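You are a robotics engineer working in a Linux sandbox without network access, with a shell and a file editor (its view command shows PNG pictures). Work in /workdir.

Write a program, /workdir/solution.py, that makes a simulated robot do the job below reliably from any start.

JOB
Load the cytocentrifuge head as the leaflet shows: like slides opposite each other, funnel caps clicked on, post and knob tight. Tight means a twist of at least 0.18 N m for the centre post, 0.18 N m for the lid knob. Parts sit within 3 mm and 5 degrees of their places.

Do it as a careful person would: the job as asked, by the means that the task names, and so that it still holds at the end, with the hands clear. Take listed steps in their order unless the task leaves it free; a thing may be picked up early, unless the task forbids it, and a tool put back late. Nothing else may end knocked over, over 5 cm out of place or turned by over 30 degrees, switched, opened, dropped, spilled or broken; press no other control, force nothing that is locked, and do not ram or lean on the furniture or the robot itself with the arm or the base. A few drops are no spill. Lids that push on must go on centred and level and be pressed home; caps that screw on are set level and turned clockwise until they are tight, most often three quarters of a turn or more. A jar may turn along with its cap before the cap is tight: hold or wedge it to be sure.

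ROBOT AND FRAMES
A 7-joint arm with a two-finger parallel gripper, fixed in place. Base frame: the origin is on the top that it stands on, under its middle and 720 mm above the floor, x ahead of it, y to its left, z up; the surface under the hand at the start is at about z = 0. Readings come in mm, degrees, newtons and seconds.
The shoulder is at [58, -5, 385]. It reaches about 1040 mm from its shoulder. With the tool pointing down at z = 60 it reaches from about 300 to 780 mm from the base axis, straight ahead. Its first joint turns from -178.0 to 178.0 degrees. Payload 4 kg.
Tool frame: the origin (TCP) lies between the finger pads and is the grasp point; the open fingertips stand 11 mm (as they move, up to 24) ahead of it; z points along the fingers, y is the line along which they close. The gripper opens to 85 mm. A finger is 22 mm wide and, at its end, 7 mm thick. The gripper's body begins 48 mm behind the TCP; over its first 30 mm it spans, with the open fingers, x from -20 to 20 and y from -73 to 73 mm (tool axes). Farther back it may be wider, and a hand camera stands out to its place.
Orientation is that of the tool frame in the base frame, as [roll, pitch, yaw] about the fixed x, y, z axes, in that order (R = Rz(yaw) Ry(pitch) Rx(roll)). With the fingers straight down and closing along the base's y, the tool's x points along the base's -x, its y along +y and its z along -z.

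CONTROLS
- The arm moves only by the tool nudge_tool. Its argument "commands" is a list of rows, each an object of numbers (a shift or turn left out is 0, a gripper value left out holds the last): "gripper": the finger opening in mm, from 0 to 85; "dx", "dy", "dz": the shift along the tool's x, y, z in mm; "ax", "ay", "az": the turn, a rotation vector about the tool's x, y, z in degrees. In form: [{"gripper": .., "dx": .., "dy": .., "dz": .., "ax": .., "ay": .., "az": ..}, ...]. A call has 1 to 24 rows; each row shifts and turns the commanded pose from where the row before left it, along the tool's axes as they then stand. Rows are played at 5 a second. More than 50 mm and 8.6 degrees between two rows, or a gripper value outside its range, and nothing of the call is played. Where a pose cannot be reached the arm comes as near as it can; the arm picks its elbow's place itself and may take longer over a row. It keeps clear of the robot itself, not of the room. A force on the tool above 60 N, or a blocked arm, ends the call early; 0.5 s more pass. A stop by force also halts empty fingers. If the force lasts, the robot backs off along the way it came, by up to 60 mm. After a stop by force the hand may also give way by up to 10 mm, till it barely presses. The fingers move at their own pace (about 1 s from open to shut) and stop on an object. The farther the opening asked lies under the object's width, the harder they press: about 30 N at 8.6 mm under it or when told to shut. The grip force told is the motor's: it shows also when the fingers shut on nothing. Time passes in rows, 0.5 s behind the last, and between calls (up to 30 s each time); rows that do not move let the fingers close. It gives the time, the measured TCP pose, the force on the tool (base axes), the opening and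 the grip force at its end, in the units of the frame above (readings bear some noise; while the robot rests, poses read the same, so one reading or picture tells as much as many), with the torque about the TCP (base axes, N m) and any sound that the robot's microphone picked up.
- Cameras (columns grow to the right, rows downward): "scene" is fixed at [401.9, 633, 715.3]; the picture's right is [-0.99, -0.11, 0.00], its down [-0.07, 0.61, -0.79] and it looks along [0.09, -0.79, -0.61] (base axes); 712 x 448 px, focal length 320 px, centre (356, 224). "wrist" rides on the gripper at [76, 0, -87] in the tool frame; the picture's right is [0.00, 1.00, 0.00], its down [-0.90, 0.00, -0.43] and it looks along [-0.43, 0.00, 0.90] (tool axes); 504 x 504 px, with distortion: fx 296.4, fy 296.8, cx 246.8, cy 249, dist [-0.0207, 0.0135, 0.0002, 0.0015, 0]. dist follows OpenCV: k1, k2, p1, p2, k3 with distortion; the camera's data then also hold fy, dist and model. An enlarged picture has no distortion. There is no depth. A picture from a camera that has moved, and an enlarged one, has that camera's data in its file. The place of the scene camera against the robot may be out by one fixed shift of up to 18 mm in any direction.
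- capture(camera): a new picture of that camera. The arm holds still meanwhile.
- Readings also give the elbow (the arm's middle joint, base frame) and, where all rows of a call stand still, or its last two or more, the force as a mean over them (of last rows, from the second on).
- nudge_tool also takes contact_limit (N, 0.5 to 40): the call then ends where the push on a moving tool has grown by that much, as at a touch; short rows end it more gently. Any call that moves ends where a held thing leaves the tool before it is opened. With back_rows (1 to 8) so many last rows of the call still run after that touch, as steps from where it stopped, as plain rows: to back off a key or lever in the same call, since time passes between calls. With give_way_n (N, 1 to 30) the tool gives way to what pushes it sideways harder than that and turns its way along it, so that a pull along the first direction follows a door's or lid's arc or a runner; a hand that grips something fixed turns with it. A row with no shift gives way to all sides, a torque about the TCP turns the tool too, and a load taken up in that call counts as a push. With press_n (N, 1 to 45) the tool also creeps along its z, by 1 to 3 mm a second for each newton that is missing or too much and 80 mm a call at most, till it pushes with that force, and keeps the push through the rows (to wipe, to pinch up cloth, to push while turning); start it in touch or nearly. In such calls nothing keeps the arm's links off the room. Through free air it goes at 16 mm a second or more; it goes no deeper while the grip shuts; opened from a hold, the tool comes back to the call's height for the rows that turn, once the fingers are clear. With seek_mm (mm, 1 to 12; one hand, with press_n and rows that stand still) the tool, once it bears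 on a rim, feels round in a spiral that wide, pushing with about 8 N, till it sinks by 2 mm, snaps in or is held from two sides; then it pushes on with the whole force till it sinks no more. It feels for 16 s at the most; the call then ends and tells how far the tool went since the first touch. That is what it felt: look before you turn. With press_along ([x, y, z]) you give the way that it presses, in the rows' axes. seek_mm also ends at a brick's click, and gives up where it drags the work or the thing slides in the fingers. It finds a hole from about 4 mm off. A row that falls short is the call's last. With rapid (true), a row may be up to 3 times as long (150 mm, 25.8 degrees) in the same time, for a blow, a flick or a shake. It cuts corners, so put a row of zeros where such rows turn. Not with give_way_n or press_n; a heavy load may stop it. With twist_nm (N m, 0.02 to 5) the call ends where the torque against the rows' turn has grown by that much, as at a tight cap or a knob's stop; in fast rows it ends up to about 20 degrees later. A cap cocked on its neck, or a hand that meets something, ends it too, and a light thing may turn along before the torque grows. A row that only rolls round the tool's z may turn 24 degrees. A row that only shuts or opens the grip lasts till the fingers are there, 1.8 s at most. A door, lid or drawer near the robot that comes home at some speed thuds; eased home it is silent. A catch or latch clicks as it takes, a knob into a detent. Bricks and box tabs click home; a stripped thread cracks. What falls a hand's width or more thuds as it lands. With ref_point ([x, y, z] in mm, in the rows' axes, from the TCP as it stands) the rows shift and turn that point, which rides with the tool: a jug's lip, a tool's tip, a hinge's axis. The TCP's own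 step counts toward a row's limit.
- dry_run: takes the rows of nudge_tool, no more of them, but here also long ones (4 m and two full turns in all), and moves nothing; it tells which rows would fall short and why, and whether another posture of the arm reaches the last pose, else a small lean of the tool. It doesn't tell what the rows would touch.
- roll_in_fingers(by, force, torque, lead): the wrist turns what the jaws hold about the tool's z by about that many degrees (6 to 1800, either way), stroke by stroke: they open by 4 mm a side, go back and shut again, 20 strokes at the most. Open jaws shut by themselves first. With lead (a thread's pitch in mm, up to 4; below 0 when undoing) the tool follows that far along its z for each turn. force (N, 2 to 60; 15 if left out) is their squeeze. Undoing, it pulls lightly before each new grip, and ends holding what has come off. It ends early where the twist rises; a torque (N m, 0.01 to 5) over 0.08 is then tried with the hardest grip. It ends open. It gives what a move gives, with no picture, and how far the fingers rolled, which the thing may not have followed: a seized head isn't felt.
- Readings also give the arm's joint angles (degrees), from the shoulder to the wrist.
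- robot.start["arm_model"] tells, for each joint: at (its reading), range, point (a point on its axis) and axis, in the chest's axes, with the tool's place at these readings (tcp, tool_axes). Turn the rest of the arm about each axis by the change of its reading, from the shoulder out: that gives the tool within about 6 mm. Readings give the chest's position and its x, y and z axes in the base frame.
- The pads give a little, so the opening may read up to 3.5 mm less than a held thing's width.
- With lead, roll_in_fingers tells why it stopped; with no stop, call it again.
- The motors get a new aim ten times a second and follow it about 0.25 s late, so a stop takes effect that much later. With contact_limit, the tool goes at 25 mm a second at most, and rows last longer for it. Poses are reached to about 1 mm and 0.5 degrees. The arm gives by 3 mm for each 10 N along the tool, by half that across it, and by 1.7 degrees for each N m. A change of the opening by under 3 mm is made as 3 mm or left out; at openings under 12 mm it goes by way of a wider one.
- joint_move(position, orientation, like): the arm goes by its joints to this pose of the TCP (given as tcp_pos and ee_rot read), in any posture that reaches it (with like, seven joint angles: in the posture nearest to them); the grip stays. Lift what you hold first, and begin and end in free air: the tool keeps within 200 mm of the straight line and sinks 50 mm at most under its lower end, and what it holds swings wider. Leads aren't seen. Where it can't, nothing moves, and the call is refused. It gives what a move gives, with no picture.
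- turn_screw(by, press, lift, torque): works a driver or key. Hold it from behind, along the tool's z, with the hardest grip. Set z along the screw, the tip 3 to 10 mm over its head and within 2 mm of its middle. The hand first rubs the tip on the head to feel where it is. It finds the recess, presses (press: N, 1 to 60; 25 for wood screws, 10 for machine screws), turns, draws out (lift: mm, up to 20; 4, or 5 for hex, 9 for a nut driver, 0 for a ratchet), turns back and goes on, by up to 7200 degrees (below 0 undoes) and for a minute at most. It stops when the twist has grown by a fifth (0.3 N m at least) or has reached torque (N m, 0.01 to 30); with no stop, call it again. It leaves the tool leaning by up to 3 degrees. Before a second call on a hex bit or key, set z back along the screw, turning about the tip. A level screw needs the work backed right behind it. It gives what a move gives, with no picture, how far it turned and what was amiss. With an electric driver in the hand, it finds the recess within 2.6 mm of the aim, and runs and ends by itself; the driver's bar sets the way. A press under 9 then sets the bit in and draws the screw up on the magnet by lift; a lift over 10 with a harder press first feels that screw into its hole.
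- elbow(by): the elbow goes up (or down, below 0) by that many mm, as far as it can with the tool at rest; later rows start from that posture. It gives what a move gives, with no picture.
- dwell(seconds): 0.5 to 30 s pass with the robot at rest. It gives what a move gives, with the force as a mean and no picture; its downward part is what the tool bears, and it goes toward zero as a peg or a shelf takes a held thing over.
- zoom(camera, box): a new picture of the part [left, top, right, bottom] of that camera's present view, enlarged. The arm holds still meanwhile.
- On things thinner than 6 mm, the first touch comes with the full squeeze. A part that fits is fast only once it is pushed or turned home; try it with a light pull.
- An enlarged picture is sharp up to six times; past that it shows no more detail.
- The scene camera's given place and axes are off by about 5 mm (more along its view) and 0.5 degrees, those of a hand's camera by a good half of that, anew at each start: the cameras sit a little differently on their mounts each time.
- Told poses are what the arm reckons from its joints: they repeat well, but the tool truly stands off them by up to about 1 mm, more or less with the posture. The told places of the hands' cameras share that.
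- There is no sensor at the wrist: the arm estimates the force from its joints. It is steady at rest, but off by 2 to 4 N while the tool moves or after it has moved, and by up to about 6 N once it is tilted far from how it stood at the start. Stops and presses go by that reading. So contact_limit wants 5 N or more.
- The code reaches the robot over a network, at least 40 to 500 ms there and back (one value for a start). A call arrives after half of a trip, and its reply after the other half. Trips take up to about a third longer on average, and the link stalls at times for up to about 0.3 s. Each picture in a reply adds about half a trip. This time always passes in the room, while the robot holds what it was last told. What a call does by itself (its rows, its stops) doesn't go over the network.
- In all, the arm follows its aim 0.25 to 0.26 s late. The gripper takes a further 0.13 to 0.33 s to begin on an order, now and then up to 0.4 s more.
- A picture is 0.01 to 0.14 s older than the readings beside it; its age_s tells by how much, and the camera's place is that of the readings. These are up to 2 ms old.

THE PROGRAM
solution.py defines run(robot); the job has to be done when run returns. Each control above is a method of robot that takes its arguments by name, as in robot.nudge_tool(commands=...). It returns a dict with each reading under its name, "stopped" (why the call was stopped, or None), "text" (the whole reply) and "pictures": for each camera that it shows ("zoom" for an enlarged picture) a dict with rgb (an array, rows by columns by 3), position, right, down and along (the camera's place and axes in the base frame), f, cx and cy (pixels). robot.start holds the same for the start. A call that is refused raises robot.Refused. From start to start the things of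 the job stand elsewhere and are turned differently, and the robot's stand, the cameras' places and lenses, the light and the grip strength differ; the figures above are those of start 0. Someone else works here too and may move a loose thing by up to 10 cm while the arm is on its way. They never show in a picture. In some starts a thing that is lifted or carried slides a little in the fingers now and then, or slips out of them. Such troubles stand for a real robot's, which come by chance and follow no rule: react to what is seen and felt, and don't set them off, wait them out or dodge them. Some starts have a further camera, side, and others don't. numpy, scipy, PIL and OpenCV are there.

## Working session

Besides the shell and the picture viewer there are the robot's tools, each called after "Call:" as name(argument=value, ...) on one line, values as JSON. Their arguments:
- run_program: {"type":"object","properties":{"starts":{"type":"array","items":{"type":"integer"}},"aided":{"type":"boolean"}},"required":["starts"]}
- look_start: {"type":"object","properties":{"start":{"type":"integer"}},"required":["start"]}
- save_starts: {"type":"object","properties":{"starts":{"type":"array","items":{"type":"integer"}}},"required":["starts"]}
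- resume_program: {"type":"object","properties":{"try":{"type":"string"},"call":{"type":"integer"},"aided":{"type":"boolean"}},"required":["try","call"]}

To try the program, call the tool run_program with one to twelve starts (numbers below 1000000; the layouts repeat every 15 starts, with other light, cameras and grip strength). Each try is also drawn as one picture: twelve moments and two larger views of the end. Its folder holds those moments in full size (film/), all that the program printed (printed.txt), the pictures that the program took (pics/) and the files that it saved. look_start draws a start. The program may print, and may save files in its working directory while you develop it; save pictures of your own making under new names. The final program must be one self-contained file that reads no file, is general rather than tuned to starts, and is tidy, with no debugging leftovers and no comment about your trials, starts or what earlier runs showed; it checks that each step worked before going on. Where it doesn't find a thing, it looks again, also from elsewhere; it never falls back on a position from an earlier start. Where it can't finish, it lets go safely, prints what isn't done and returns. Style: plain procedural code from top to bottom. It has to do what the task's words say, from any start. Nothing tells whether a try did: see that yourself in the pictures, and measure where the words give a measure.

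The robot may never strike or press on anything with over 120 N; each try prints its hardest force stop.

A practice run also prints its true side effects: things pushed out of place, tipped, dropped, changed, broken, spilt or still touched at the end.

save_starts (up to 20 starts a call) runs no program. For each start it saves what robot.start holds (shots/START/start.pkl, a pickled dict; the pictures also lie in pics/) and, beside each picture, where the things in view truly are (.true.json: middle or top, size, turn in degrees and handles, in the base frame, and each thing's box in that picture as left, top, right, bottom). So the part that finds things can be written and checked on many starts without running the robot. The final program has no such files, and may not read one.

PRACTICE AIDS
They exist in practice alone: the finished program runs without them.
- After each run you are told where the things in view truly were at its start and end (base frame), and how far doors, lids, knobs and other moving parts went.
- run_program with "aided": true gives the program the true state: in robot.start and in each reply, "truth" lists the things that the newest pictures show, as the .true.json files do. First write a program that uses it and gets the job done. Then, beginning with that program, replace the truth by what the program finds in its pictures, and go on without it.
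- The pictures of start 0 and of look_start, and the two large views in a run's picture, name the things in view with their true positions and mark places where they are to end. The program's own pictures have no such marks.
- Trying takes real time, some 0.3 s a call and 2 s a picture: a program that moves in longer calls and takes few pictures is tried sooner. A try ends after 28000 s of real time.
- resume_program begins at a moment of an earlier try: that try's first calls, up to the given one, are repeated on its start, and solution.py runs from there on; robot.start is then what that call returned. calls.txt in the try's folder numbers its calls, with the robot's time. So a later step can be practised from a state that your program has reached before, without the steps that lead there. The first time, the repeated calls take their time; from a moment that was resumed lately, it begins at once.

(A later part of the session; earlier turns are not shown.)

```bash
cd /workdir && cat src/b_shapes.py src/e_finding.py src/f_planning.py
```

```text
# ---------------------------------------------------------------- edge models
# A shape has straight edges, rings (x, y, z, radius), drums (x, y, z0, radius0, z1, radius1) whose
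# outline depends on the view, and convex solids that hide what lies behind them.

def shape(lines=(), rings=(), drums=(), solids=()):
    return SimpleNamespace(lines=list(lines), rings=list(rings), drums=list(drums), solids=list(solids))


def joined(*shapes):
    return shape(*(sum((getattr(s, key) for s in shapes), []) for key in ("lines", "rings", "drums", "solids")))


def planes_of(corners):
    return np.unique(ConvexHull(corners).equations.round(5), axis=0)


def block(corners):
    corners = np.array(corners, float)
    planes = planes_of(corners)
    on = np.abs(corners @ planes[:, :3].T + planes[:, 3]) < 0.01
    lines = [corners[[i, j]] for i in range(len(corners)) for j in range(i) if (on[i] & on[j]).sum() >= 2]
    return shape(lines, solids=[planes])


def box(xs, ys, zs):
    return block([(x, y, z) for x in xs for y in ys for z in zs])


def wall_along_x(xs, section):
    return block([(x, y, z) for x in xs for y, z in section])


def wall_along_y(ys, section):
    return block([(x, y, z) for y in ys for x, z in section])


def drum(z0, r0, z1, r1, y=0.0, rims=(True, True)):
    ends = ((z0, r0), (z1, r1))
    corners = [np.array([0, y, z]) + r * heading(a) for z, r in ends for a in range(0, 360, 20)]
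    rings = [(0, y, z, r) for (z, r), sharp in zip(ends, rims) if sharp]
    return shape(rings=rings, drums=[(0, y, z0, r0, z1, r1)], solids=[planes_of(corners)])


def moved_solids(solids, frame):
    back = inverse(frame)
    return [planes @ back for planes in solids]


def moved(model, frame):
    """The shape in another upright frame."""
    rings = [(*apply(frame, ring[:3]), ring[3]) for ring in model.rings]
    drums = [(*apply(frame, (x, y, z0)), r0, z1 + frame[2, 3], r1) for x, y, z0, r0, z1, r1 in model.drums]
    return shape([apply(frame, line) for line in model.lines], rings, drums, moved_solids(model.solids, frame))


def with_twin(model):
    """The shape and its mirror image in x."""
    flip = np.diag([-1.0, 1.0, 1.0, 1.0])
    return joined(model, moved(model, flip))


def edgeless(model):
    """The shape without its edges: it only hides things."""
    return shape(solids=model.solids)


def polygon(*corners):
    return shape([np.array([corners[i - 1], corner], float) for i, corner in enumerate(corners)])


def points_of(model, step=7.0):
    """Points all along a shape's edges."""
    circles = model.rings + [(x, y, z, r) for x, y, z0, r0, z1, r1 in model.drums
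                             for z, r in np.linspace((z0, r0), (z1, r1), int((z1 - z0) / step) + 2)]
    return np.concatenate([np.linspace(a, b, int(np.linalg.norm(b - a) / step) + 2) for a, b in model.lines]
                          + [[(x, y, z) + r * heading(a) for a in range(0, 360, 20)] for x, y, z, r in circles])


# Every part has its origin at the middle of its foot. Clip, slide and funnel have y towards their back.
HUB = joined(block([(x * h, y * h, z) for h, z in ((8, 12), (8, 29), (6, 33)) for x in (-1, 1) for y in (-1, 1)]),
             drum(33, 4, 50.5, 4, rims=(False, False)), shape(rings=[(0, 0, 52, 3)]))
RIM = shape(rings=[(0, 0, 40.5, 100.4), (0, 0, 40.5, 97.9), (0, 0, 32.5, 89.8)])
BOWL = joined(HUB, RIM)
BOWL_STAVE = wall_along_x((-14, 14), [(90, 0), (101, 0), (101, 41), (97, 41), (90, 33)])
BOWL_WALL = joined(*[moved(BOWL_STAVE, upright((0, 0, 0), a)) for a in range(0, 360, 15)])
POCKET_WALL = np.array([(0, 0), (3, 0), (3, 12), (1.5, 12), (0, 9.5)])
POCKET = joined(with_twin(wall_along_y((-11.4, 11.4), POCKET_WALL + (17.4, 0))),
                *[wall_along_x((-17.4, 17.4), (POCKET_WALL + (8.4, 0)) * (s, 1)) for s in (-1, 1)])
POCKETS = [upright(70 * heading(a + 90) + 6 * UP, a) for a in (0, 90, 180, 270)]
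PLATE = joined(drum(0, 86, 6, 86, rims=(False, True)), drum(6, 23.7, 24, 23.7, rims=(False, True)),
               polygon((8.3, 8.3, 24), (-8.3, 8.3, 24), (-8.3, -8.3, 24), (8.3, -8.3, 24)),
               *[moved(POCKET, seat) for seat in POCKETS])
POST = joined(drum(0, 13.9, 6, 13.9), drum(6, 11.9, 36, 11.9, rims=(False, False)),
              drum(38, 12.8, 62, 12.8, rims=(False, False)), drum(62, 11.8, 69, 11.8, rims=(False, True)),
              drum(69, 3.85, 103.5, 3.85, rims=(False, False)), shape(rings=[(0, 0, 25, 12), (0, 0, 105.3, 3)]))
RIB = wall_along_x((10, 13.5), [(0.6, 0), (3.1, 0), (3.1, 48), (2.1, 52), (1.6, 52), (0.6, 48)])
CLIP = joined(wall_along_x((-17, 17), [(5, 0), (8, 0), (8, 58), (6.8, 58), (5, 54)]),
              with_twin(wall_along_y((-8, 5), [(13.6, 0), (17, 0), (17, 52), (15.4, 52), (13.6, 48)])),
              with_twin(wall_along_x((9, 13.6), [(-8, 0), (-3.7, 0), (-3.7, 48), (-5.6, 52), (-8, 52)])),
              box((-13.6, 13.6), (-8, 5), (0, 6)), edgeless(with_twin(RIB)))
SLIDE = joined(box((-13, 13), (-0.6, 0.6), (0, 76)),
               shape([np.array([(-13, y, 56), (13, y, 56)]) for y in (-0.6, 0.6)]))
CUP_Y = -19.0
FILTER_CARD = polygon((12.5, 1.9, 0.6), (-12.5, 1.9, 0.6), (-12.5, 1.9, 53.1), (12.5, 1.9, 53.1))
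FUNNEL = joined(box((-13, 13), (-1.8, 1.75), (0, 53.9)), FILTER_CARD, edgeless(box((-5, 5), (CUP_Y, -1.9), (16, 26))),
                drum(14.5, 5.5, 49.6, 10.95, CUP_Y, (False, False)), drum(49.6, 10.95, 66, 10.95, CUP_Y, (False, True)),
                shape(rings=[(0, CUP_Y, 66, 8.9)]))
FUNNEL_HOLDER = joined(with_twin(box((14.2, 16.6), (-5.1, 5.1), (0, 12.85))), drum(0, 4.75, 13.3, 4.75, CUP_Y),
                       *[box((-14.2, 14.2), (s * 2.75, s * 5.1), (0, 12.85)) for s in (-1, 1)])
CAP = joined(drum(0, 13.8, 10.5, 13.8, rims=(True, False)), shape(rings=[(0, 0, 11.6, 13.4), (0, 0, 0, 11.4)]))
KNOB = joined(drum(0, 10.9, 5.5, 10.9, rims=(True, False)), drum(5.5, 17, 20.5, 17, rims=(True, False)),
              shape(rings=[(0, 0, 21.7, 16.7)]))
LID_GRIP = joined(drum(77, 19, 95, 19), shape(rings=[(0, 0, 95, 4.7)]))
LID = joined(LID_GRIP, shape(rings=[(0, 0, 8, 96), (0, 0, 12, 96.3)]))
PEDESTAL = joined(box((-150, 130), (-135, 215), (75, 106)), moved(drum(0, 55, 400, 55), pose((60, 0, 0))))
LEAFLET = wall_along_x((-250, 250), [(140, 0), (215, 300), (320, 300), (320, 0)])
CAMERA_HOUSING = box((40, 108), (-18, 18), (-125, -81))
WRIST = box((-45, 45), (-45, 45), (-350, -150))


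def fingertip(opening):
    """How far the fingertips stand ahead of the TCP."""
    return 24 - 13 * (min(opening, 85) / 85) ** 2.4


def hand_shape(opening):
    tip, gap = fingertip(opening), opening / 2
    pad = box((gap, gap + 7), (-11, 11), (tip - 38, tip))
    link = wall_along_y((-15, 15), [(gap + 7, tip - 13), (gap + 17, tip - 18), (gap + 2, tip - 40),
                                    (60 + gap / 3, -48), (12, -60)])
    fingers = moved(with_twin(joined(pad, link)), upright((0, 0, 0), 90))
    return joined(fingers, box((-20, 20), (-70, 70), (-78, -48)), box((-66, 40), (-40, 40), (-150, -78)))




# ---------------------------------------------------------------- finding the things

TRAY_TOP = 4.0
MAP_STEP = 1.25
NEAREST, FARTHEST = 125.0, 985.0
AROUND_HEAD = 530.0


def kind(name, model, count, period, level, hues=(), width=0, tip=0, entry=0, slack=2.0, holder=None, bulk=None):
    """What is known of one kind of part.

    period: the turn after which it looks the same again (0 if round); level: the height of its most
    telling edges; width and tip: how wide the fingers meet it and how high over its foot they end;
    entry: how high over its seat it first engages; slack: how high it may stand when it is let go;
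    holder: what hides its foot on the tray; bulk: the room it takes, where the model does not tell."""
    points = points_of(model)
    return SimpleNamespace(name=name, model=model, count=count, period=period, level=level, hues=hues, width=width,
                           opening=width + 18, tip=tip, entry=entry, slack=slack, holder=holder, bulk=bulk or model,
                           resting=joined(model, edgeless(holder)) if holder else model, solids=model.solids,
                           points=points, height=points[:, 2].max(), radius=np.linalg.norm(points[:, :2], axis=1).max())


KINDS = {k.name: k for k in (
    kind("bowl", BOWL, 1, 90, 40.5, bulk=BOWL_WALL),
    kind("plate", PLATE, 1, 90, 18, (215,), 47.4, 9, 21),
    kind("post", POST, 1, 0, 69, (44,), 25.5, 43, 16, 7),
    kind("clip", CLIP, 4, 360, 55, (), 34, 34, 12, holder=box((-20, 20), (-11, 11), (0, 7))),
    kind("slide", SLIDE, 4, 180, 76, (-12, 47), 26, 61, 52, 3, holder=box((-16, 16), (-5, 5), (0, 25))),
    kind("funnel", FUNNEL, 4, 360, 66, (), 22, 52.5, 46, 3, holder=box((-16, 16), (-5, 5), (0, 14))),
    kind("cap", CAP, 4, 0, 11.6, (134,), 28, 1.5, 9, 4),
    kind("lid", LID, 1, 0, 95, (), 38, 80, 32, 2.5, bulk=joined(LID, drum(0, 96, 77, 96))),
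    kind("knob", KNOB, 1, 0, 21.7, (3,), 34, 8, 14, 8))}

world = SimpleNamespace()


def white_of(views):
    pixels = np.concatenate([view.image[::8, ::8].reshape(-1, 3) for view in views]) + 1.0
    return np.median(pixels / pixels.mean(1, keepdims=True), 0)


def hue_mask(image, hue):
    hsv = cv2.cvtColor(image / (255 * world.white).astype(np.float32), cv2.COLOR_RGB2HSV)
    return (np.abs(wrap(hsv[..., 0] - hue)) < 16) & (hsv[..., 1] > 0.25) & (hsv[..., 2] > 0.08)


def templates(of_kind):
    """The middle of the edges on the kind's level, and for each trial yaw a filter that answers to them."""
    above = SimpleNamespace(camera=pose((0, 0, 5000), FINGERS_DOWN), focal=5000, centre=np.full(2, 200.0),
                            image=np.zeros((400, 400)), solids=[])
    pieces = outline(of_kind.model, np.eye(4), above, 2, 2)
    pieces = pieces[(np.abs(pieces[..., 2] - of_kind.level) < 4).all(1)] @ np.array([1, 1j, 0])
    middle = pieces.mean()
    half = int(np.abs(pieces - middle).max() / MAP_STEP) + 2
    filters = {}
    for yaw in range(0, 1 if of_kind.name in ("bowl", "funnel") else min(of_kind.period, 180) or 1, 15):
        turned = (pieces - middle) * np.exp(1j * math.radians(yaw)) / MAP_STEP
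        at, along = turned.mean(1) + half * (1 + 1j), turned[:, 1] - turned[:, 0]
        kernel = np.zeros((2 * half + 1, 2 * half + 1), complex)
        cells = at.imag.round().astype(int), at.real.round().astype(int)
        np.add.at(kernel, cells, -(along / abs(along)) ** 2 / len(at))
        filters[yaw] = np.dstack([kernel.real, kernel.imag]).astype(np.float32)
    return np.array([middle.real, middle.imag, of_kind.level]), filters


def sightings(of_kind, filters, view, level):
    """Places where a view, laid flat on the kind's level, shows its edges and colour: (score, place, yaw)."""
    height, width = view.image.shape[:2]
    corners = unproject(view, [(0, 0), (width, 0), (0, height), (width, height)], level)
    low = np.max([corners.min(0)[:2], view.camera[:2, 3] - 450, (-100, -750)], 0)
    high = np.min([corners.max(0)[:2], view.camera[:2, 3] + 450, (1100, 750)], 0)
    if (high - low).min() < 30:
        return []
    grid = np.dstack(np.meshgrid(np.arange(low[0], high[0], MAP_STEP), np.arange(low[1], high[1], MAP_STEP), level))
    pixels = project(view, grid).astype(np.float32)
    flat = SimpleNamespace(image=cv2.remap(view.image, pixels, None, cv2.INTER_LINEAR, borderMode=cv2.BORDER_REFLECT),
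                           fields={})
    shown = inside(view, pixels, 2)
    field = edge_field(flat, 1).astype(np.float32) * shown[..., None]
    if of_kind.hues:
        coloured = sum(hue_mask(flat.image, hue) for hue in of_kind.hues) * shown
        shown = cv2.blur(coloured.astype(np.float32), (17, 17) if of_kind.name != "slide" else (5, 5)) > 0.2
    if not shown.any():
        return []
    half = len(filters[0]) // 2
    field = np.pad(field, ((half, half), (half, half), (0, 0)))
    answers = np.array([cv2.matchTemplate(field, kernel, cv2.TM_CCORR) for kernel in filters.values()])
    score = answers.max(0) * shown
    peaks = np.argwhere((score == cv2.dilate(score, np.ones((15, 15)))) & (score > 0.12))
    return [(score[r, c], grid[r, c], list(filters)[answers[:, r, c].argmax()]) for r, c in peaks]


def best_views(views, point, count):
    """The views that look most steeply down on a point, each from another place."""
    chosen = []
    for view in sorted(views, key=lambda view: np.linalg.norm(view.camera[:2, 3] - point[:2])):
        if (len(chosen) < count and all(apart(view.camera, other.camera) > 10 for other in chosen)
                and inside(view, project(view, point), 14)):
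            chosen.append(view)
    return chosen


def overlaps(frame, things):
    return any(apart(frame, thing.frame) < max(24, thing.kind.radius) for thing in things)


def could_stand(frame, taken):
    """Whether a place is within reach, free, and, once other things are known, beside the head."""
    return (NEAREST < apart(frame, pose(SHOULDER)) < FARTHEST and not overlaps(frame, taken)
            and (not taken or apart(frame, world.bowl.frame) < AROUND_HEAD))


def colour_shares(of_kind, rots, places, views):
    """For each of the kind's hues and each trial pose: the share of spots just under its level that show it."""
    spots = np.array([(x * of_kind.width, 0, of_kind.level - z) for x in (-0.4, -0.2, 0, 0.2, 0.4) for z in (2, 6, 10)])
    points = np.einsum("nij,pj->npi", rots, spots) + places[:, None]
    colours = np.hstack([cv2.remap(view.image, project(view, points).astype(np.float32), None, cv2.INTER_LINEAR)
                         for view in views])
    return np.array([hue_mask(colours, hue).mean(1) for hue in of_kind.hues])


def rough_fit(of_kind, guess, views):
    """The pose within a few mm of a guess that the views bear out best, and its score."""
    steps = np.array([(x, y, 0, 0, 0, a) for x in range(-8, 9, 2) for y in range(-8, 9, 2) for a in (-6, 0, 6)])
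    rots, places = varied(guess, steps, np.zeros(3))
    outlines = [outline(of_kind.resting, guess, view, 12, 2) for view in views]
    score = sum(agreement(view, pieces, rots, places, 1) for view, pieces in zip(views, outlines))
    score = score / (10 + sum(map(len, outlines)))
    if of_kind.hues:
        score = score + colour_shares(of_kind, rots, places, views).max(0) / 2
    return score.max(), pose(places[score.argmax()], rots[score.argmax()])


def candidates(of_kind, views, taken, foot):
    """Rough poses where a thing of a kind may stand, the likeliest first, each with the views that show it."""
    middle, filters = templates(of_kind)
    seen = [s for view in views for s in sightings(of_kind, filters, view, foot + of_kind.level)]
    tried, guesses = [], []
    for _, place, yaw in sorted(seen, key=lambda s: -s[0]):
        yaws = {"bowl": (-30, 0, 30), "funnel": range(0, 360, 20), "clip": (yaw, yaw + 180)}.get(of_kind.name, (yaw,))
        if len(guesses) * len(yaws) > 400:
            break
        if not could_stand(pose(place), taken) or any(
                np.linalg.norm(place - other) < 7 and abs(wrap(yaw - turned, 180)) < 8 for other, turned in tried):
            continue
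        tried.append((place, yaw))
        near = best_views(views, place, 3)
        if near:
            trials = [rough_fit(of_kind, upright(place, trial) @ pose(-middle), near) for trial in yaws]
            guesses.append((*max(trials, key=lambda trial: trial[0]), near))
    return [(guess, middle, near) for _, guess, near in sorted(guesses, key=lambda g: -g[0])]


def detect(of_kind, views, count, taken=(), foot=TRAY_TOP):
    """What the views show of standing things of a kind, the likeliest first, away from the things taken.

    A find is sure if two views bear it out well. The search ends at so many sure ones."""
    found, tries = [], 0
    for guess, middle, near in candidates(of_kind, views, taken, foot):
        if tries >= 3 * count + 6 or sum(thing.sure for thing in found) >= count:
            break
        if overlaps(guess, [thing for thing in found if thing.share > 0.7]):
            continue
        tries += 1
        frame, share = fit(of_kind.resting, guess, near, (3, 3, 0, 0, 0, 15 * bool(of_kind.period)), middle)
        hue = None
        if of_kind.hues:
            colours = colour_shares(of_kind, frame[None, :3, :3], frame[None, :3, 3], near)[:, 0]
            share, hue = (share + colours.max()) / 2, of_kind.hues[colours.argmax()]
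        share *= 1 if len(near) > 1 else 0.85
        if share > 0.42:
            found.append(SimpleNamespace(kind=of_kind, frame=frame, home=frame, share=share, sure=share > 0.86,
                                         hue=hue, placed=False, fallen=False))
    found.sort(key=lambda thing: -thing.share)
    return [thing for i, thing in enumerate(found) if not overlaps(thing.frame, found[:i])]


# ---------------------------------------------------------------- choosing a grasp

HOVER = 40.0
RELEASE = 9.0
# The jaws must meet a part squarely, or it twists and binds in its holder. The funnel's cup has eight
# flats; it may also be held by the two edges that lie in line with its back.
TWISTS = {"clip": (90, -90), "slide": (90, -90), "funnel": (90, *np.arange(-157.5, 180, 45))}


def grasp_pose(thing, twist, lean, rise):
    """The tool on a thing: turned from its x axis by twist, leaning, with the fingertips at the kind's height."""
    k = thing.kind
    rot = hand(yaw_of(thing.frame) + twist, lean)
    corner = apply(thing.frame, (0, CUP_Y if k.name == "funnel" else 0, k.tip + rise))
    aside = np.clip(11 * lean / 30 - math.copysign(3, twist), -11, 11) if k.name == "funnel" else 0
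    lift = (11 - abs(aside)) * abs(math.sin(math.radians(lean)))
    return pose(corner + lift * UP + rot @ (aside, 0, -fingertip(k.width)), rot)


def backed_off(tool, distance):
    return tool @ pose((0, 0, -distance))


def look_pose(thing, grasp):
    return leaned_into_reach(backed_off(grasp, max(55, thing.kind.height - thing.kind.tip + 30)))


def distance_to(points, solids):
    columns = np.vstack([points.T, np.ones(len(points))])
    return min((planes @ columns).max(0).min() for planes in solids)


def obstacles_near(frame, but, more=()):
    """Edge points and solids of all that the hand could meet near a pose, and of more shapes at their poses."""
    shapes = [(t.kind.bulk, t.frame) for t in world.things
              if t is not but and apart(t.frame, frame) < 240] + [(PEDESTAL, np.eye(4)), *more]
    return SimpleNamespace(points=np.concatenate([apply(at, points_of(model)) for model, at in shapes]),
                           solids=[planes for model, at in shapes for planes in moved_solids(model.solids, at)])


@functools.cache
def hand_at(opening):
    model = joined(hand_shape(opening), CAMERA_HOUSING, WRIST)
    return SimpleNamespace(points=points_of(model), solids=model.solids)


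def clearance(tool, the_hand, obstacles):
    return min(distance_to(apply(tool, the_hand.points), obstacles.solids),
               distance_to(apply(inverse(tool), obstacles.points), the_hand.solids))


def roll_of(tool):
    return abs(wrap(yaw_and_lean(tool)[0] - azimuth(tool)))


def drawback(of_kind, twist, lean, tool):
    """Counts against a grasp: a lean, a wrist near its stop, and a funnel held by edges or with its foot unseen."""
    cost = abs(lean) + roll_of(tool) / 60 + 20 * (roll_of(tool) > 165)
    if of_kind.name == "funnel":
        cost += abs(wrap(twist - 90, 180)) / 4 + 14 * (twist == 90) + 40 * (twist < 0 or lean > 8)
    return cost


def grasps(thing):
    """The grasps (twist, lean, rise) that reach a thing without touching anything, the best first."""
    k = thing.kind
    others = obstacles_near(thing.frame, thing)
    wide, narrow = hand_at(k.opening), hand_at(k.width + 5)
    options = []
    for twist in TWISTS.get(k.name, range(-180, 180, 15)):
        for lean in range(-54, 55, 2):
            tool = grasp_pose(thing, twist, lean, 0)
            if in_reach(tool) and in_reach(shifted(tool, 35 * UP)):
                options.append((drawback(k, twist, lean, tool), twist, lean))
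    for _, twist, lean in sorted(options):
        for rise in (0, 3):
            tool = grasp_pose(thing, twist, lean, rise)
            if (clearance(inverse(thing.frame) @ tool, narrow, k) > 1.2 and clearance(tool, wide, others) > 2.5
                    and clearance(look_pose(thing, tool), wide, others) > 8):
                yield twist, lean, rise
                break


def best_place(thing, hold, places, obstacles):
    """Of some places (host, seat in its frame), the one that the hand can best bring a thing to with this hold."""
    the_hand = hand_at(thing.kind.width + RELEASE)
    rated = []
    for rank, (host, seat) in enumerate(places):
        tool = host.frame @ seat @ inverse(hold)
        if in_reach(tool) and in_reach(shifted(tool, (thing.kind.entry + HOVER) * UP)):
            room = clearance(tool, the_hand, obstacles)
            if room > 2:
                rated.append((roll_of(tool) / 90 + 4 * (roll_of(tool) > 165) - min(room, 10), rank))
    return places[min(rated)[1]] if rated else None


def plan(thing, places):
    """A grasp and one of the places that go together, or None."""
    obstacles = obstacles_near(places[0][0].frame, thing)
    for grasp in grasps(thing):
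        place = best_place(thing, inverse(grasp_pose(thing, *grasp)) @ thing.frame, places, obstacles)
        if place:
            return grasp, place
    return None
```

```bash
cd /workdir && cat src/g_handling.py src/i_job.py src/j_run.py
```

```text
# ---------------------------------------------------------------- keeping track of the things

SEEN = 0.56


def things_of(name, placed):
    """The placed or the loose things of a kind, the nearest to the robot first."""
    return sorted((t for t in world.things if t.kind.name == name and t.placed == placed),
                  key=lambda t: apart(t.frame, pose(SHOULDER)))


def head_anchor():
    """The thing that best shows where the head stands."""
    return (things_of("plate", True) or [world.bowl])[0]


def relocate(thing, frame):
    """Gives a thing its new pose. What is built into the head goes along with it."""
    if thing is head_anchor():
        change = frame @ inverse(thing.frame)
        for other in world.things:
            if other.placed and other is not thing:
                other.frame = change @ other.frame
    thing.frame = frame


def measure(thing, views, span, model=None, pivot=None):
    """Fits a thing near its last pose, with its neighbours in the way: the pose and the share of edges seen."""
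    solids = [planes for other in world.things if other is not thing and apart(other.frame, thing.frame) < 180
              for planes in moved_solids(other.kind.model.solids, other.frame)]
    views = [SimpleNamespace(**{**vars(view), "solids": view.solids + solids}) for view in views]
    span = np.array(span, float) * (1, 1, 1, 1, 1, bool(thing.kind.period))
    pivot = (0, 0, thing.kind.height / 2) if pivot is None else pivot
    return fit(model or thing.kind.model, thing.frame, views, span, pivot)


def grip_point(of_kind):
    return np.array([0, CUP_Y * (of_kind.name == "funnel"), of_kind.tip + 5])


def measure_loose(thing):
    """Measures a loose thing in a new view, also as if it were turned otherwise; tells the share seen."""
    k, before = thing.kind, thing.frame
    view, pivot = look(k.model, before, 12), grip_point(k) * (1, 1, 0)
    fits = []
    for yaw in {"clip": (0, 180), "funnel": (0, -20, 20)}.get(k.name, (0,)):
        thing.frame = changed(before, (0, 0, 0, 0, 0, yaw), pivot)
        fits.append(measure(thing, [view], (8, 8, 0, 2 * (k.name == "slide"), 0, 14), k.resting, pivot))
    frame, share = max(fits, key=lambda result: result[1])
    thing.frame = frame if share > SEEN else before
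    return share


def confirmed(thing):
    """Checks a doubtful find from high above before the hand goes down to it.

    It takes one very clear view, or two fair ones that agree: a picture on the leaflet gives neither."""
    last_share = 0
    for side in (0, 70):
        head_for(camera_over(apply(thing.frame, 30 * UP), azimuth(thing.frame) + side, 400, 11))
        before, share = thing.frame, measure_loose(thing)
        thing.frame = upright(thing.frame[:3, 3], yaw_of(thing.frame))
        agreed = min(share, last_share) > SEEN and apart(before, thing.frame) < 3
        if share > 0.87 or agreed and (share + last_share) / 2 > 0.66:
            return True
        last_share = share
    return False


def views_around(frame):
    """Wide views of a place from three sides, one after the other."""
    for side in (0, 90, -90):
        head_for(camera_over(frame[:3, 3] * (1, 1, 0), azimuth(frame) + side, 430, 8))
        yield [look(shape(rings=[(0, 0, 30, 170)]), upright(frame[:3, 3] * (1, 1, 0)), 0)]


def find_head():
    """Looks for the head when it is not where it was: first around that place, then everywhere."""
    anchor, views = head_anchor(), []
    for more in itertools.chain(views_around(anchor.frame), (survey(n) for n in (0, 1))):
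        views += more
        found = detect(anchor.kind, views, 1, foot=anchor.frame[2, 3])
        if found and found[0].share > (0.7 if len(views) < 3 else 0.55):
            turned = wrap(yaw_of(found[0].frame) - yaw_of(anchor.frame), anchor.kind.period)
            return relocate(anchor, upright(found[0].frame[:3, 3], yaw_of(anchor.frame) + turned))
    raise Trouble("the bowl is not to be found")


def head_stands_still():
    """Checks from above that the head stands about where it stood, and looks for it if not."""
    anchor = head_anchor()
    frame, share = measure(anchor, [look(anchor.kind.model, anchor.frame, 5)], (4, 4, 1, 0, 0, 3))
    if share < SEEN:
        find_head()
    elif apart(frame, anchor.frame) > 2.2:
        relocate(anchor, upright((*frame[:2, 3], anchor.frame[2, 3]), yaw_of(frame)))
    return share >= SEEN


def calibrate():
    """Measures the bowl's hub from four sides, which also shows how the camera truly sits on the hand."""
    bowl, sights = world.bowl, []
    for side, distance, slant in ((0, 300, 15), (-130, 170, 25), (-45, 170, 5), (45, 170, 30), (130, 170, 15)):
        head_for(camera_over(apply(bowl.frame, 30 * UP), azimuth(bowl.frame) + side, distance, slant))
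        model = HUB if sights else BOWL
        view = look(model, bowl.frame, 14)
        if not sights:
            bowl.frame = measure(bowl, [view], (10, 10, 18, 0, 0, 0), RIM)[0]
        frame, share = measure(bowl, [view], (9, 9, 4, 0, 0, 10) if sights else (2, 2, 2, 0, 0, 45), model)
        bowl.frame = upright(frame[:3, 3] * (1, 1, 0), yaw_of(frame))
        if share < SEEN:
            return False
        sights.append(matches(model, frame, view, 3))
        arm.mount_error, bowl.frame = mount_error_from(sights, bowl.frame)
    return max(np.median(np.abs(misses(m, bowl.frame, m.view))) for m in sights) < 3


def missing(of_kind):
    return of_kind.count - sum(thing.kind is of_kind for thing in world.things)


def take_stock(views, round_):
    """Finds all the loose things anew in the views of one survey, and takes the other survey if any is missing.

    A thing that was known before and now stands nowhere counts as fallen."""
    before = [thing for thing in world.things if not thing.placed]
    world.things = [thing for thing in world.things if thing.placed]
    for last in (False, True):
        for k in map(KINDS.get, ("plate", "post", "knob", "cap", "lid", "funnel", "slide", "clip")):
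            for thing in detect(k, views, missing(k), world.things)[:missing(k) + 3] if missing(k) else ():
                if missing(k) and (thing.sure or confirmed(thing)) and not overlaps(thing.frame, world.things):
                    world.things.append(thing)
        if last or not any(map(missing, KINDS.values())):
            break
        views = views + survey(1 - round_)
    for thing in before:
        if missing(thing.kind) and not overlaps(thing.frame, things_of(thing.kind.name, False)):
            thing.fallen = not confirmed(thing)
            world.things.append(thing)


def find_things():
    views = survey(0)
    world.white = white_of(views)
    world.things = detect(KINDS["bowl"], views, 1, foot=0)[:1]
    if not world.things or world.things[0].share < 0.65:
        world.things = detect(KINDS["bowl"], views + survey(1), 1, foot=0)[:1]
    if not world.things:
        raise Trouble("the bowl is not to be found")
    world.bowl = world.things[0]
    world.bowl.placed = True
    for _ in range(4):
        if calibrate():
            for view in views:
                view.camera = view.told @ arm.mount_error
            return take_stock(views, 0)
        find_head()
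    raise Trouble("the bowl's hub could not be measured")


# ---------------------------------------------------------------- taking and placing a part

def let_go():
    """Opens the fingers and draws them back clear of the thing that they held."""
    thing, arm.part = arm.part, None
    set_fingers(arm.width + RELEASE)
    move(look_pose(thing, arm.tool))


def inspect(thing, grasp):
    """Measures a thing from just behind a grasp; tells whether it is turned about as the grasp supposes."""
    k, before = thing.kind, thing.frame
    travel(look_pose(thing, grasp_pose(thing, *grasp)), opening=k.opening)
    if thing.placed:
        frame, share = measure(thing, [look(k.model, before, 12)], (4, 4, 5, 0, 0, 5))
        thing.frame = frame if share > SEEN else before
    else:
        share = measure_loose(thing)
    if share <= SEEN:
        raise Trouble(f"the {k.name} is not where it was")
    return abs(wrap(yaw_of(thing.frame) - yaw_of(before))) < 12


def grip(thing, tool, width):
    """Goes on to a tool pose and closes the fingers on a thing that has just been measured."""
    if move(look_pose(thing, tool), tool, contact_limit=12):
        move(look_pose(thing, tool))
        raise Trouble(f"the fingers met something on their way to the {thing.kind.name}")
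    set_fingers(0)
    arm.part, arm.hold, arm.width = thing, inverse(arm.tool) @ thing.frame, width
    if abs(arm.opening - width + 1) > 4:
        let_go()
        raise Trouble(f"the fingers did not close on the {thing.kind.name}")


def take(thing, grasp):
    """Grips a thing and lifts it. If it does not come freely, it is put down again."""
    grip(thing, grasp_pose(thing, *grasp), thing.kind.width)
    way = UP if thing.placed or thing.kind.holder else -arm.aim[:3, 2]
    thing.home, thing.placed = thing.home if thing.placed else thing.frame, False
    if move(shifted(arm.aim, 14 * way), step=7):
        move(shifted(arm.aim, -14 * way), step=2, contact_limit=9)
        let_go()
        raise Trouble(f"the {thing.kind.name} sticks where it stands")
    move(shifted(arm.aim, 21 * way), step=12)


def at_gripped_depth(frame, gripped, pivot, view):
    """Shifts a pose of the held part along the line of sight, which one view measures poorly.

    A part slides downward in the fingers, not across them: that way it stays where it was gripped."""
    sight = apply(frame, pivot) - view.camera[:3, 3]
    sight /= np.linalg.norm(sight)
    across = np.cross(arm.tool[:3, 1], UP)
    off, slope = (apply(frame, pivot) - apply(gripped, pivot)) @ across, sight @ across
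    return shifted(frame, -np.clip(off * slope / (slope ** 2 + 0.07), -3.5, 3.5) * sight)


def measure_hold(view):
    """Measures how the held part sits in the fingers. It counts as tipped only if that fits clearly better.

    For the funnel, whose foot lies far from the grip, even a slight tip is measured."""
    thing, gripped, pivot = arm.part, arm.part.frame, grip_point(arm.part.kind)
    frame, share = measure(thing, [view], (4, 4, 9, 0, 0, 5), pivot=pivot)
    if share < 0.8:
        tipped, tipped_share = measure(thing, [view], (4, 4, 9, 10, 10, 8), pivot=pivot)
        if tipped_share > share + 0.12:
            frame, share = tipped, tipped_share
    if thing.kind.name == "funnel":
        thing.frame = frame
        frame, share = measure(thing, [view], (2, 2, 3, 3, 3, 3), pivot=pivot)
    if share < SEEN:
        raise Trouble(f"the {thing.kind.name} does not sit in the fingers as it should")
    thing.frame = at_gripped_depth(frame, gripped, pivot, view)
    arm.hold = inverse(arm.tool) @ thing.frame


def tool_for(seat, rise):
    """The tool pose that holds the part so high over a seat."""
    return shifted(seat, rise * UP) @ inverse(arm.hold)


def hover_over(seat, entry):
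    """Holds the part over a seat, measures its hold, and gives a view of both."""
    travel(tool_for(seat, entry + HOVER))
    mouth = shape(rings=[(0, 0, z, 22) for z in (entry - 25, entry)])
    view = look(joined(moved(arm.part.kind.model, pose((entry + HOVER) * UP)), mouth), seat, 5)
    measure_hold(view)
    return view


def lower(seat, entry, attempt):
    """Lowers the held part to a touch, slowly where it enters and where it lands; tells how high it stands.

    A funnel, which turns easily in the fingers, pauses twice just after the entry and gives up there
    if it bears a few newtons."""
    wary = arm.part.kind.name == "funnel"
    goal = tool_for(seat, entry + 4)
    for _ in range(3):
        if move(goal) or apart(arm.tool, goal) < 0.55:
            break
    rises = [entry + 4.0]
    while rises[-1] > -7:
        rises.append(rises[-1] - (5 if 7 < rises[-1] < entry - 6 else 1.4))
    most = arm.force[2] + 2.8 + attempt
    for steps in np.split(np.diff(rises), (5, 7) if wary else 1):
        if move(*[shifted(arm.aim, drop * UP) for drop in np.cumsum(steps)], contact_limit=9) or arm.force[2] > most:
            break
    return arm.part.frame[2, 3] - seat[2, 3]


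def set_down(frame):
    """Stands the held part on a free spot or in an empty holder."""
    thing = arm.part
    entry = points_of(thing.kind.holder)[:, 2].max() if thing.kind.holder else 0
    for attempt in range(5):
        view = hover_over(frame, entry)
        if thing.kind.name == "funnel":
            place = SimpleNamespace(kind=thing.kind, frame=frame)
            holder, share = measure(place, [view], (2.5, 2.5, 0, 0, 0, 2), FUNNEL_HOLDER, (0, 0, 0))
            frame = holder if share > 0.7 else frame
        if lower(frame, entry, attempt) < 3:
            let_go()
            thing.frame = frame
            return
        move(tool_for(frame, entry + HOVER), step=12)
    raise Trouble(f"the {thing.kind.name} cannot be set down")


def lay_down(frame):
    """Lowers the held part to about a pose until it touches, and lets go."""
    travel(leaned_into_reach(tool_for(frame, 70), frame[:3, 3] + 70 * UP))
    for rise, step in ((6, 3), (-10, 1.4)):
        if move(leaned_into_reach(tool_for(frame, rise), frame[:3, 3] + rise * UP), step=step, contact_limit=9):
            break
    let_go()


def put_back():
    """Frees the hand: what it holds goes back to where it stood, by sight or else by touch."""
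    try:
        if arm.part is not None:
            set_down(arm.part.home)
    except Trouble as trouble:
        print(trouble)
        if arm.part is not None:
            lay_down(arm.part.home)


def insert(host, seat):
    """Brings the held part into a seat, which is given in the frame of its host."""
    k = arm.part.kind
    for attempt in range(5):
        above = tool_for(host.frame @ seat, CLEAR_HEIGHT - (host.frame @ seat)[2, 3])
        travel(leaned_into_reach(above @ pose((-125, 0, 0)) if host is world.bowl else above))
        if not head_stands_still():
            continue
        before, view = host.frame, hover_over(host.frame @ seat, k.entry)
        if host is not world.bowl:
            frame, share = measure(host, [view], (2.5, 2.5, 0, 0, 0, 2))
            if share < SEEN:
                continue
            relocate(host, frame)
        if -3.5 < lower(host.frame @ seat, k.entry, attempt) < k.slack:
            return
        move(tool_for(host.frame @ seat, k.entry + HOVER), step=12)
        relocate(host, before)
    raise Trouble(f"the {k.name} does not go into its seat")


def stands_in(thing, seat, slack):
    """Looks, from other sides too if need be, whether a thing that has been let go stands in its seat."""
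    model = LID_GRIP if thing.kind.name == "lid" else thing.kind.model
    in_bowl = inverse(world.bowl.frame) @ seat
    for side in (None, 90, -90):
        thing.frame = upright(thing.frame[:3, 3], yaw_of(thing.frame))
        if side:
            head_for(camera_over(apply(thing.frame, thing.kind.height * UP), azimuth(thing.frame) + side, 200, 15))
            if not head_stands_still():
                continue
        seat = world.bowl.frame @ in_bowl
        frame, share = measure(thing, [look(model, thing.frame, 8)], (5, 5, 3, 0, 0, 5), model)
        if share > SEEN:
            thing.frame = frame
            turned = abs(wrap(yaw_of(frame) - yaw_of(seat))) if thing.kind.period else 0
            if apart(frame, seat) < 2.8 and frame[2, 3] - seat[2, 3] < slack + 1 and turned < 5:
                thing.frame = seat
                return True
    return False


# ---------------------------------------------------------------- the steps of the job

TIGHT_TORQUE = 0.33
THREAD_LEAD = 1.25
MOST_PUSH = 46.0
EASY_LEAN = 26


def all_round(host, place):
    return [(host, upright(place, yaw)) for yaw in range(0, 360, 15)]


def bring_nearer(thing):
    """Moves a part that cannot be fitted from where it stands to a place where another of its kind stood."""
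    homes = [other.home for other in things_of(thing.kind.name, True)]
    for home in sorted(homes, key=lambda home: apart(home, pose(SHOULDER))):
        choice = plan(thing, [(SimpleNamespace(frame=home), np.eye(4))])
        if choice and apart(home, thing.frame) > 30:
            if inspect(thing, choice[0]):
                take(thing, choice[0])
                set_down(home)
            return
    raise Trouble(f"there is no way to take the {thing.kind.name}")


def next_part(name, hue, places):
    """The farthest loose part of a kind that can go straight to one of the places, and the plan for it.

    The hand leans steeply for that only if there is no other way."""
    loose = [thing for thing in things_of(name, False) if hue in (None, thing.hue)]
    if not loose:
        raise Trouble(f"a {name} is not to be found")
    for thing in loose[::-1]:
        if name == "slide" and thing.frame[:3, 1] @ places[0][0].home[:3, 1] < 0:
            thing.frame = thing.frame @ upright((0, 0, 0), 180)
        if name == "plate":
            quarters = round((yaw_of(thing.frame) - yaw_of(world.bowl.frame)) / 90)
            thing.frame = thing.frame @ upright((0, 0, 0), -90 * quarters)
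        choice = plan(thing, places)
        if choice and (abs(choice[0][1]) <= EASY_LEAN or thing is loose[0] and not things_of(name, True)):
            return thing, choice
    return loose[0], None


def install(name, places, hue=None):
    """Puts a part of a kind into one of some places (host, seat in its frame); tells which part and place."""
    misplaced = None
    for attempt in range(9):
        for thing in fallen_things():
            stand_up(thing)
        try:
            thing, choice = (misplaced, plan(misplaced, places)) if misplaced else next_part(name, hue, places)
            if choice is None:
                bring_nearer(thing)
                continue
            grasp, place = choice
            if not inspect(thing, grasp):
                continue
            take(thing, grasp)
            insert(*place)
            let_go()
            thing.placed = True
            if stands_in(thing, place[0].frame @ place[1], thing.kind.slack):
                return thing, place
            print(f"the {name} does not stand in its seat")
            misplaced = thing
        except Trouble as trouble:
            print(trouble)
            put_back()
            if misplaced:
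                misplaced.placed, misplaced.fallen, misplaced = False, True, None
            if not fallen_things():
                take_stock(survey(attempt % 2), attempt % 2)
    raise Trouble(f"a {name} could not be put in")


def tighten(thing):
    """Screws down a post or knob that stands on its stud."""
    seat = inverse(head_anchor().frame) @ thing.frame
    for _ in range(4):
        try:
            grasp = next((g for g in grasps(thing) if g[1] == 0), None)
            if grasp is None:
                raise Trouble(f"the hand cannot stand upright over the {thing.kind.name}")
            inspect(thing, grasp)
            grip(thing, grasp_pose(thing, *grasp), thing.kind.width)
        except Trouble as trouble:
            print(trouble)
            find_head()
            continue
        for _ in range(4):
            reply = note(arm.robot.roll_in_fingers(by=1800, force=30, torque=TIGHT_TORQUE, lead=THREAD_LEAD))
            stopped = reply["stopped"]
            if stopped:
                break
        arm.aim, arm.aim_known = arm.tool, False
        let_go()
        if stands_in(thing, head_anchor().frame @ seat, 1.5) and "torque asked" in str(stopped):
            return
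    raise Trouble(f"the {thing.kind.name} did not get tight")


def click_on(cap):
    """Presses a cap with the shut fingertips until it snaps. The hand keeps the funnel from leaning away."""
    tool = pose(apply(cap.frame, (0, 0, cap.kind.height + 1.5 + fingertip(0))), hand(yaw_and_lean(arm.tool)[0]))
    for _ in range(3):
        if "snap" in arm.heard:
            break
        move(shifted(tool, 45 * UP), shifted(tool, 6 * UP), opening=0)
        move(shifted(tool, -6 * UP), step=1.5, contact_limit=6)
        start = arm.tool
        for _ in range(14):
            if "snap" in arm.heard or arm.force[2] > MOST_PUSH:
                break
            goal = shifted(arm.aim, (start - arm.tool)[:3, 3] * (0.9, 0.9, 0) - 3 * UP)
            rows, arm.aim = rows_through([goal], 45) + [{"dz": 0.0}], goal
            if play(rows):
                break
        move(start, shifted(start, 45 * UP), step=15)
    if "snap" not in arm.heard or not stands_in(cap, cap.frame, 1.5):
        raise Trouble("a cap did not click on")


def fill(name, places):
    """Puts a part of a kind into each of the places."""
    while places:
        filled = install(name, places)[1]
        places = [place for place in places if place is not filled]


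def fit_plate():
    install("plate", [(world.bowl, pose((0, 0, 12)))])


def fit_post():
    tighten(install("post", all_round(head_anchor(), (0, 0, 24.5)))[0])


def fit_clips():
    fill("clip", [(head_anchor(), seat) for seat in POCKETS])


def fit_slides():
    plate = inverse(head_anchor().frame)
    clips = sorted(things_of("clip", True), key=lambda clip: bearing(apply(plate, clip.frame[:3, 3]) + (0, 9, 0)))
    for first, hue in enumerate(KINDS["slide"].hues):
        for clip in clips[first::2]:
            install("slide", [(clip, pose((0, 4.2, 6)))], hue)


def fit_funnels():
    fill("funnel", [(clip, pose((0, -2.0, 6))) for clip in things_of("clip", True)])


def fit_caps():
    for funnel in things_of("funnel", True):
        arm.heard = ""
        click_on(install("cap", all_round(funnel, (0, CUP_Y, 57.5)))[0])


def fit_lid():
    install("lid", all_round(things_of("post", True)[0], (0, 0, -4.3)))


def fit_knob():
    tighten(install("knob", all_round(things_of("post", True)[0], (0, 0, 91)))[0])


STEPS = (("plate", fit_plate), ("post", fit_post), ("clips", fit_clips), ("slides", fit_slides),
         ("funnels", fit_funnels), ("caps", fit_caps), ("lid", fit_lid), ("knob", fit_knob))


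def run(robot):
    begin(robot)
    left = [name for name, _ in STEPS]
    try:
        find_things()
        for name, step in STEPS:
            step()
            left.remove(name)
    except (Trouble, robot.Refused) as trouble:
        print(trouble)
    try:
        put_back()
        move(leaned_into_reach(shifted(arm.aim, max(0, 300 - arm.aim[2, 3]) * UP)))
    except (Trouble, robot.Refused) as trouble:
        print(trouble)
    print("not done: " + ", ".join(left) if left else "the head is loaded")
```

```bash
cd /workdir && cat dev.py exp7.py t44.py; cat build.sh; ls runs | tail -12
```

```text
# ================= development harness =================
import pickle,sys,time,traceback,os
cv2.setNumThreads(1)
np.set_printoptions(precision=1,suppress=True,linewidth=200)
DEV=SimpleNamespace(calls=0,shots=[],views=[],log=open('log.txt','w'),truth=None,t0=time.time())
def tilt_of(frame): return math.degrees(math.acos(min(1.0, abs(frame[2, 2]))))
def L(*a): print(DEV.calls,*a,file=DEV.log,flush=True)
class Spy:
    def __init__(s,r): s.r=r; s.start=r.start; s.Refused=r.Refused
    def __getattr__(s,n):
        def f(**k):
            rep=getattr(s.r,n)(**k); DEV.calls+=1
            if rep.get('truth'): DEV.truth=rep['truth']
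            if n!='zoom':
                o={a:b for a,b in k.items() if a!='commands'}
                txt=rep['text']; extra=[l for l in txt.split('\n') if any(w in l.lower() for w in ('sound','click','thud','crack','roll','heard'))]
                L(n,len(k.get('commands',())),o or '','t%.0f/%.0f'%(rep.get('clock',0),time.time()-DEV.t0),np.array(rep['tcp_pos']),'F',np.array(rep['ft_force']),'Tz %.2f'%rep['ft_torque'][2],'op',rep['opening'],rep['grasp_force'],'J',np.array(rep['joint angles']).round().astype(int),(rep['stopped'] or '')[:110],*extra)
            return rep
        return f
def _overlay(view,model,frame,label):
    x=view.image/max(1,np.percentile(view.image,99.5)); im=np.ascontiguousarray((x.clip(0,1)**0.7*255).astype(np.uint8))
    pc=outline(model,frame,view)
    if len(pc):
        n,off,w=find_edges(view,apply(frame,pc),3)
        for q,o,ww in zip(project(view,apply(frame,pc)),off,w):
            for s in q[1::3]: cv2.rectangle(im,tuple(s.round().astype(int)),tuple(s.round().astype(int)+1),(0,255,0) if ww>0 and abs(o)<1.6 else (255,0,0),-1)
    cv2.putText(im,label,(3,18),0,0.6,(255,255,0),2); return im
_fit,_measure=fit,measure
def measure(thing,views,span,model=None,pivot=None):
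    global fit
    if sys._getframe(1).f_code.co_name=='rated': return _measure(thing,views,span,model,pivot)
    def spyfit(model,guess,vs,span,pivot,*a,**k):
        f,s=_fit(model,guess,vs,span,pivot,*a,**k); d=inverse(guess)@f
        who=sys._getframe(4).f_code.co_name; n=len(DEV.shots); DEV.shots.append(n)
        L('  FIT',n,who,thing.kind.name,'%.2f'%s,'d',d[:3,3],rotvec(d),'at',f[:3,3],'y%.1f tilt%.1f'%(yaw_of(f),tilt_of(f)))
        cv2.imwrite('f%03d.jpg'%n,_overlay(vs[0],model,f,'%d %s %s %.2f'%(n,who,thing.kind.name,s))[:,:,::-1])
        pickle.dump(dict(views=[dict(vars(v),image=v.image.astype(np.uint8),fields={}) for v in vs],name=thing.kind.name,guess=guess,frame=f,span=span,pivot=pivot,tool=arm.tool,who=who),open('f%03d.pkl'%n,'wb'))
        return f,s
    fit=lambda *a,**k: spyfit(*a,**k)
    try: return _measure(thing,views,span,model,pivot)
    finally: fit=_fit
_survey=survey
def survey(n):
    v=_survey(n); DEV.views+=v if len(DEV.views)<38 else []; L('SURVEY',n); return v
def save_views():
    pickle.dump([dict(vars(v),image=v.image.astype(np.uint8),fields={}) for v in DEV.views],open('survey.pkl','wb'))
def snap(tag):
    ks={id(t):t.kind for t in world.things}
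    for t in world.things: t.kind=t.kind.name
    pickle.dump((vars(world),{k:v for k,v in vars(arm).items() if k!='robot'},DEV.calls),open('state_%s.pkl'%tag,'wb'))
    for t in world.things: t.kind=ks[id(t)]
    L('SNAP',tag,'real %.0fs'%(time.time()-DEV.t0))
def restore(robot,path):
    w,a,DEV.calls=pickle.load(open(path,'rb')); vars(world).update(w); vars(arm).update(a); arm.robot=robot
    for t in world.things: t.kind=KINDS[t.kind]; t.home=getattr(t,'home',t.frame); t.fallen=getattr(t,'fallen',False)
    note(robot.start)

_lower=lower
def lower(seat,entry,*a):
    h=_lower(seat,entry,*a); e=inverse(seat)@arm.part.frame; L('  LOWERED',arm.part.kind.name,e[:3,3],rotvec(e)); return h
_take=take
def take(thing,grasp):
    L('TAKE',thing.kind.name,grasp); return _take(thing,grasp)
def desc(k,f): return '%s tilt%.0f up%s low%.1f'%(apply(f,middle_of(k)).round(),math.degrees(math.acos(np.clip(f[2,2],-1,1))),np.array2string(f[2,:3],precision=2),apply(f,k.points)[:,2].min())
_close,_lies,_regrasp=close_views,lies_at,regrasp
def close_views(thing,place):
    DEV.close=_close(thing,place); return DEV.close
def lies_at(thing,place):
    ok=_lies(thing,place); n=len(DEV.shots); DEV.shots.append(n); k=thing.kind; s=share_seen(k.model,thing.frame,DEV.close)
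    L('LIES',n,k.name,place.round(),ok,desc(k,thing.frame) if ok else '','%.2f'%s)
    cv2.imwrite('f%03d.jpg'%n,np.hstack([_overlay(v,k.model,thing.frame,'%d lies %s %s %.2f'%(n,k.name,ok,s)) for v in DEV.close])[:,:,::-1])
    pickle.dump(dict(views=[dict(vars(v),fields={}) for v in DEV.close],name=k.name,frame=thing.frame,place=place,white=world.white,things=[(o.kind.name,o.frame,o.home,o.placed) for o in world.things if o is not thing],home=thing.home),open('f%03d.pkl'%n,'wb'))
    return ok
def regrasp(thing,frame,pinch,goal):
    lean=lambda f: math.degrees(math.acos(-(f@pinch.tool)[2,2]))
    L('REGRASP',thing.kind.name,'w',pinch.width,'op',pinch.opening,'flaw %.0f lean %.0f/%.0f ->'%(pinch.flaw,lean(frame),lean(goal)),desc(thing.kind,goal)); return _regrasp(thing,frame,pinch,goal)
_print=print
def print(*a,**k):
    _print(*a,**k)
    if 'file' not in k: L('PRINT',*a)
_stock=take_stock
def take_stock(views,r):
    _stock(views,r); save_views()
    for v in DEV.views: v.fields.clear()
    L('THINGS',*['%s%s y%.0f %.2f;'%(t.kind.name,t.frame[:2,3].round(),yaw_of(t.frame),t.share) for t in world.things if not t.placed])
_find=find_things
def find_things():
    _find(); L('mount',arm.mount_error[:3,3],rotvec(arm.mount_error)); snap('found')
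def _wrap(n,f):
    def g(): f(); snap(n)
    return g
STEPS=tuple((n,_wrap(n,f)) for n,f in STEPS)
_run=run
def dev_run(robot,resume=None,until=None):
    global STEPS,begin,find_things
    robot=Spy(robot); names=[n for n,_ in STEPS]
    if until: STEPS=STEPS[:names.index(until)+1]
    if resume:
        tag=resume.split('_')[-1][:-4]; tag=tag+'s' if tag+'s' in names else tag
        STEPS=STEPS[names.index(tag)+1:] if tag in names else STEPS
        def begin(robot): restore(robot,resume); arm.heard=''
        def find_things(): pass
    try: _run(robot); _print('real %.0f s'%(time.time()-DEV.t0))
    except Exception: traceback.print_exc(file=sys.stdout); traceback.print_exc(file=DEV.log)
def run(robot): dev_run(robot)

# ======== experiment: let go of parts in mid-carry and stand them up again
def drop_on_way(goal,rng):
    rows=rows_through(route(goal,False),row_length())
    i=int(rng.integers(3,len(rows)-2)); rows[i]['gripper']=float(arm.opening+16)
    thing,arm.part=arm.part,None
    play(rows[:i+2]); arm.aim,arm.aim_known=arm.tool,False
    thing.frame=arm.tool@arm.hold; thing.fallen=True
    set_fingers(0)
PLANS={0:('clip','cap','clip'),1:('funnel','knob','funnel'),2:('cap','post','cap','funnel')}
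def run(robot):
  robot=Spy(robot)
  try:
    begin(robot); find_things(); fit_plate(); snap('plate')
    seed=int(abs(robot.start['tcp_pos'][0])*10); rng=np.random.default_rng(seed)
    for name in rng.permutation(['clip','funnel','cap','knob','post']):
        t=things_of(name,False)[0]
        try:
            g=next(grasps(t)); inspect(t,g); take(t,g); home=t.home
            drop_on_way(leaned_into_reach(tool_for(upright(world.bowl.frame[:3,3]+rng.uniform(-40,40,3)*(1,1,0),yaw_of(t.frame)),CLEAR_HEIGHT)),rng)
            print('dropped',name,t.frame[:3,3].round()); snap('dropped'+name)
            stand_up(t); print('stood up',name,t.frame[:3,3].round())
            if name!='funnel':
                host=SimpleNamespace(frame=home)
                g,(h,seat)=plan(t,[(host,np.eye(4)),(host,upright((0,0,0),180))] if t.kind.period else all_round(host,(0,0,0)))
                inspect(t,g); take(t,g); set_down(home@seat); t.home=home; print('back home',name)
        except (Trouble,TypeError) as e:
            print('FAILED',name,e); put_back(); t.fallen=False
  except Exception: traceback.print_exc(file=sys.stdout)
from t38 import *
def fit_lying(thing, views, place, N=10):
    k=thing.kind; pivot=middle_of(k)
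    spots = spots_around(place, 11, range(-12, 13, 4))
    t0=time.time(); G=lying_guesses(k, views, spots, range(0, 181, 45)); t1=time.time()
    fits=[]
    for i,(s,thing.frame) in enumerate(G[:N]):
        f,sh=measure(thing, views, (5,5,5,20,20,25), pivot=pivot); fits.append((f,sh,i))
    t2=time.time()
    fits.sort(key=lambda r:-r[1]); out=[]
    for thing.frame,sh,i in fits[:3]:
        f,s2=measure(thing, views, (2,2,2,6,6,8), pivot=pivot); out.append((f,s2,sh,i))
    return sorted(out,key=lambda r:-r[1]),(t1-t0,t2-t1)
if __name__=='__main__':
  ims=[]; rng=np.random.default_rng(1)
  for p in sys.argv[2:]:
    r,n=p.split(':'); d=loadd(f'runs/032_start{r}/drop{int(n):02d}.pkl'); setworld(d); k=KINDS[d['name']]; views=d['views'][3:]
    if not views: continue
    c=np.array(d['mine'][0]['centre'])+rng.uniform(-4,4,3)
    t=SimpleNamespace(kind=k,frame=None); out,ts=fit_lying(t,views,c)
    print(p,k.name,d['mine'][0]['centre'],d['mine'][0]['tilt'],'%.0fs %.0fs'%ts,' | '.join('%s t%.0f %.2f(%.2f #%d) n%d'%(apply(f,middle_of(k)).round(),tilt(f),s,s0,i,sum(len(outline(k.model,f,v)) for v in views)) for f,s,s0,i in out),flush=True)
    if out: ims.append(overlay(views[0],k.model,out[0][0],'%s %.2f'%(p,out[0][1]),300))
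  while len(ims)%4: ims.append(ims[0]*0)
  cv2.imwrite(sys.argv[1],np.vstack([np.hstack(ims[i:i+4]) for i in range(0,len(ims),4)])[:,:,::-1])
#!/bin/bash
# build.sh [dev files...] : concatenates the sources into solution.py
cd /workdir; cat src/[a-j]_*.py "$@" > solution.py; python3 -m py_compile solution.py && wc -l solution.py
030_start1
030_start10
030_start51
031_start1
031_start10
031_start51
032_start1
032_start10
032_start51
033_start0
033_start2
033_start4
```

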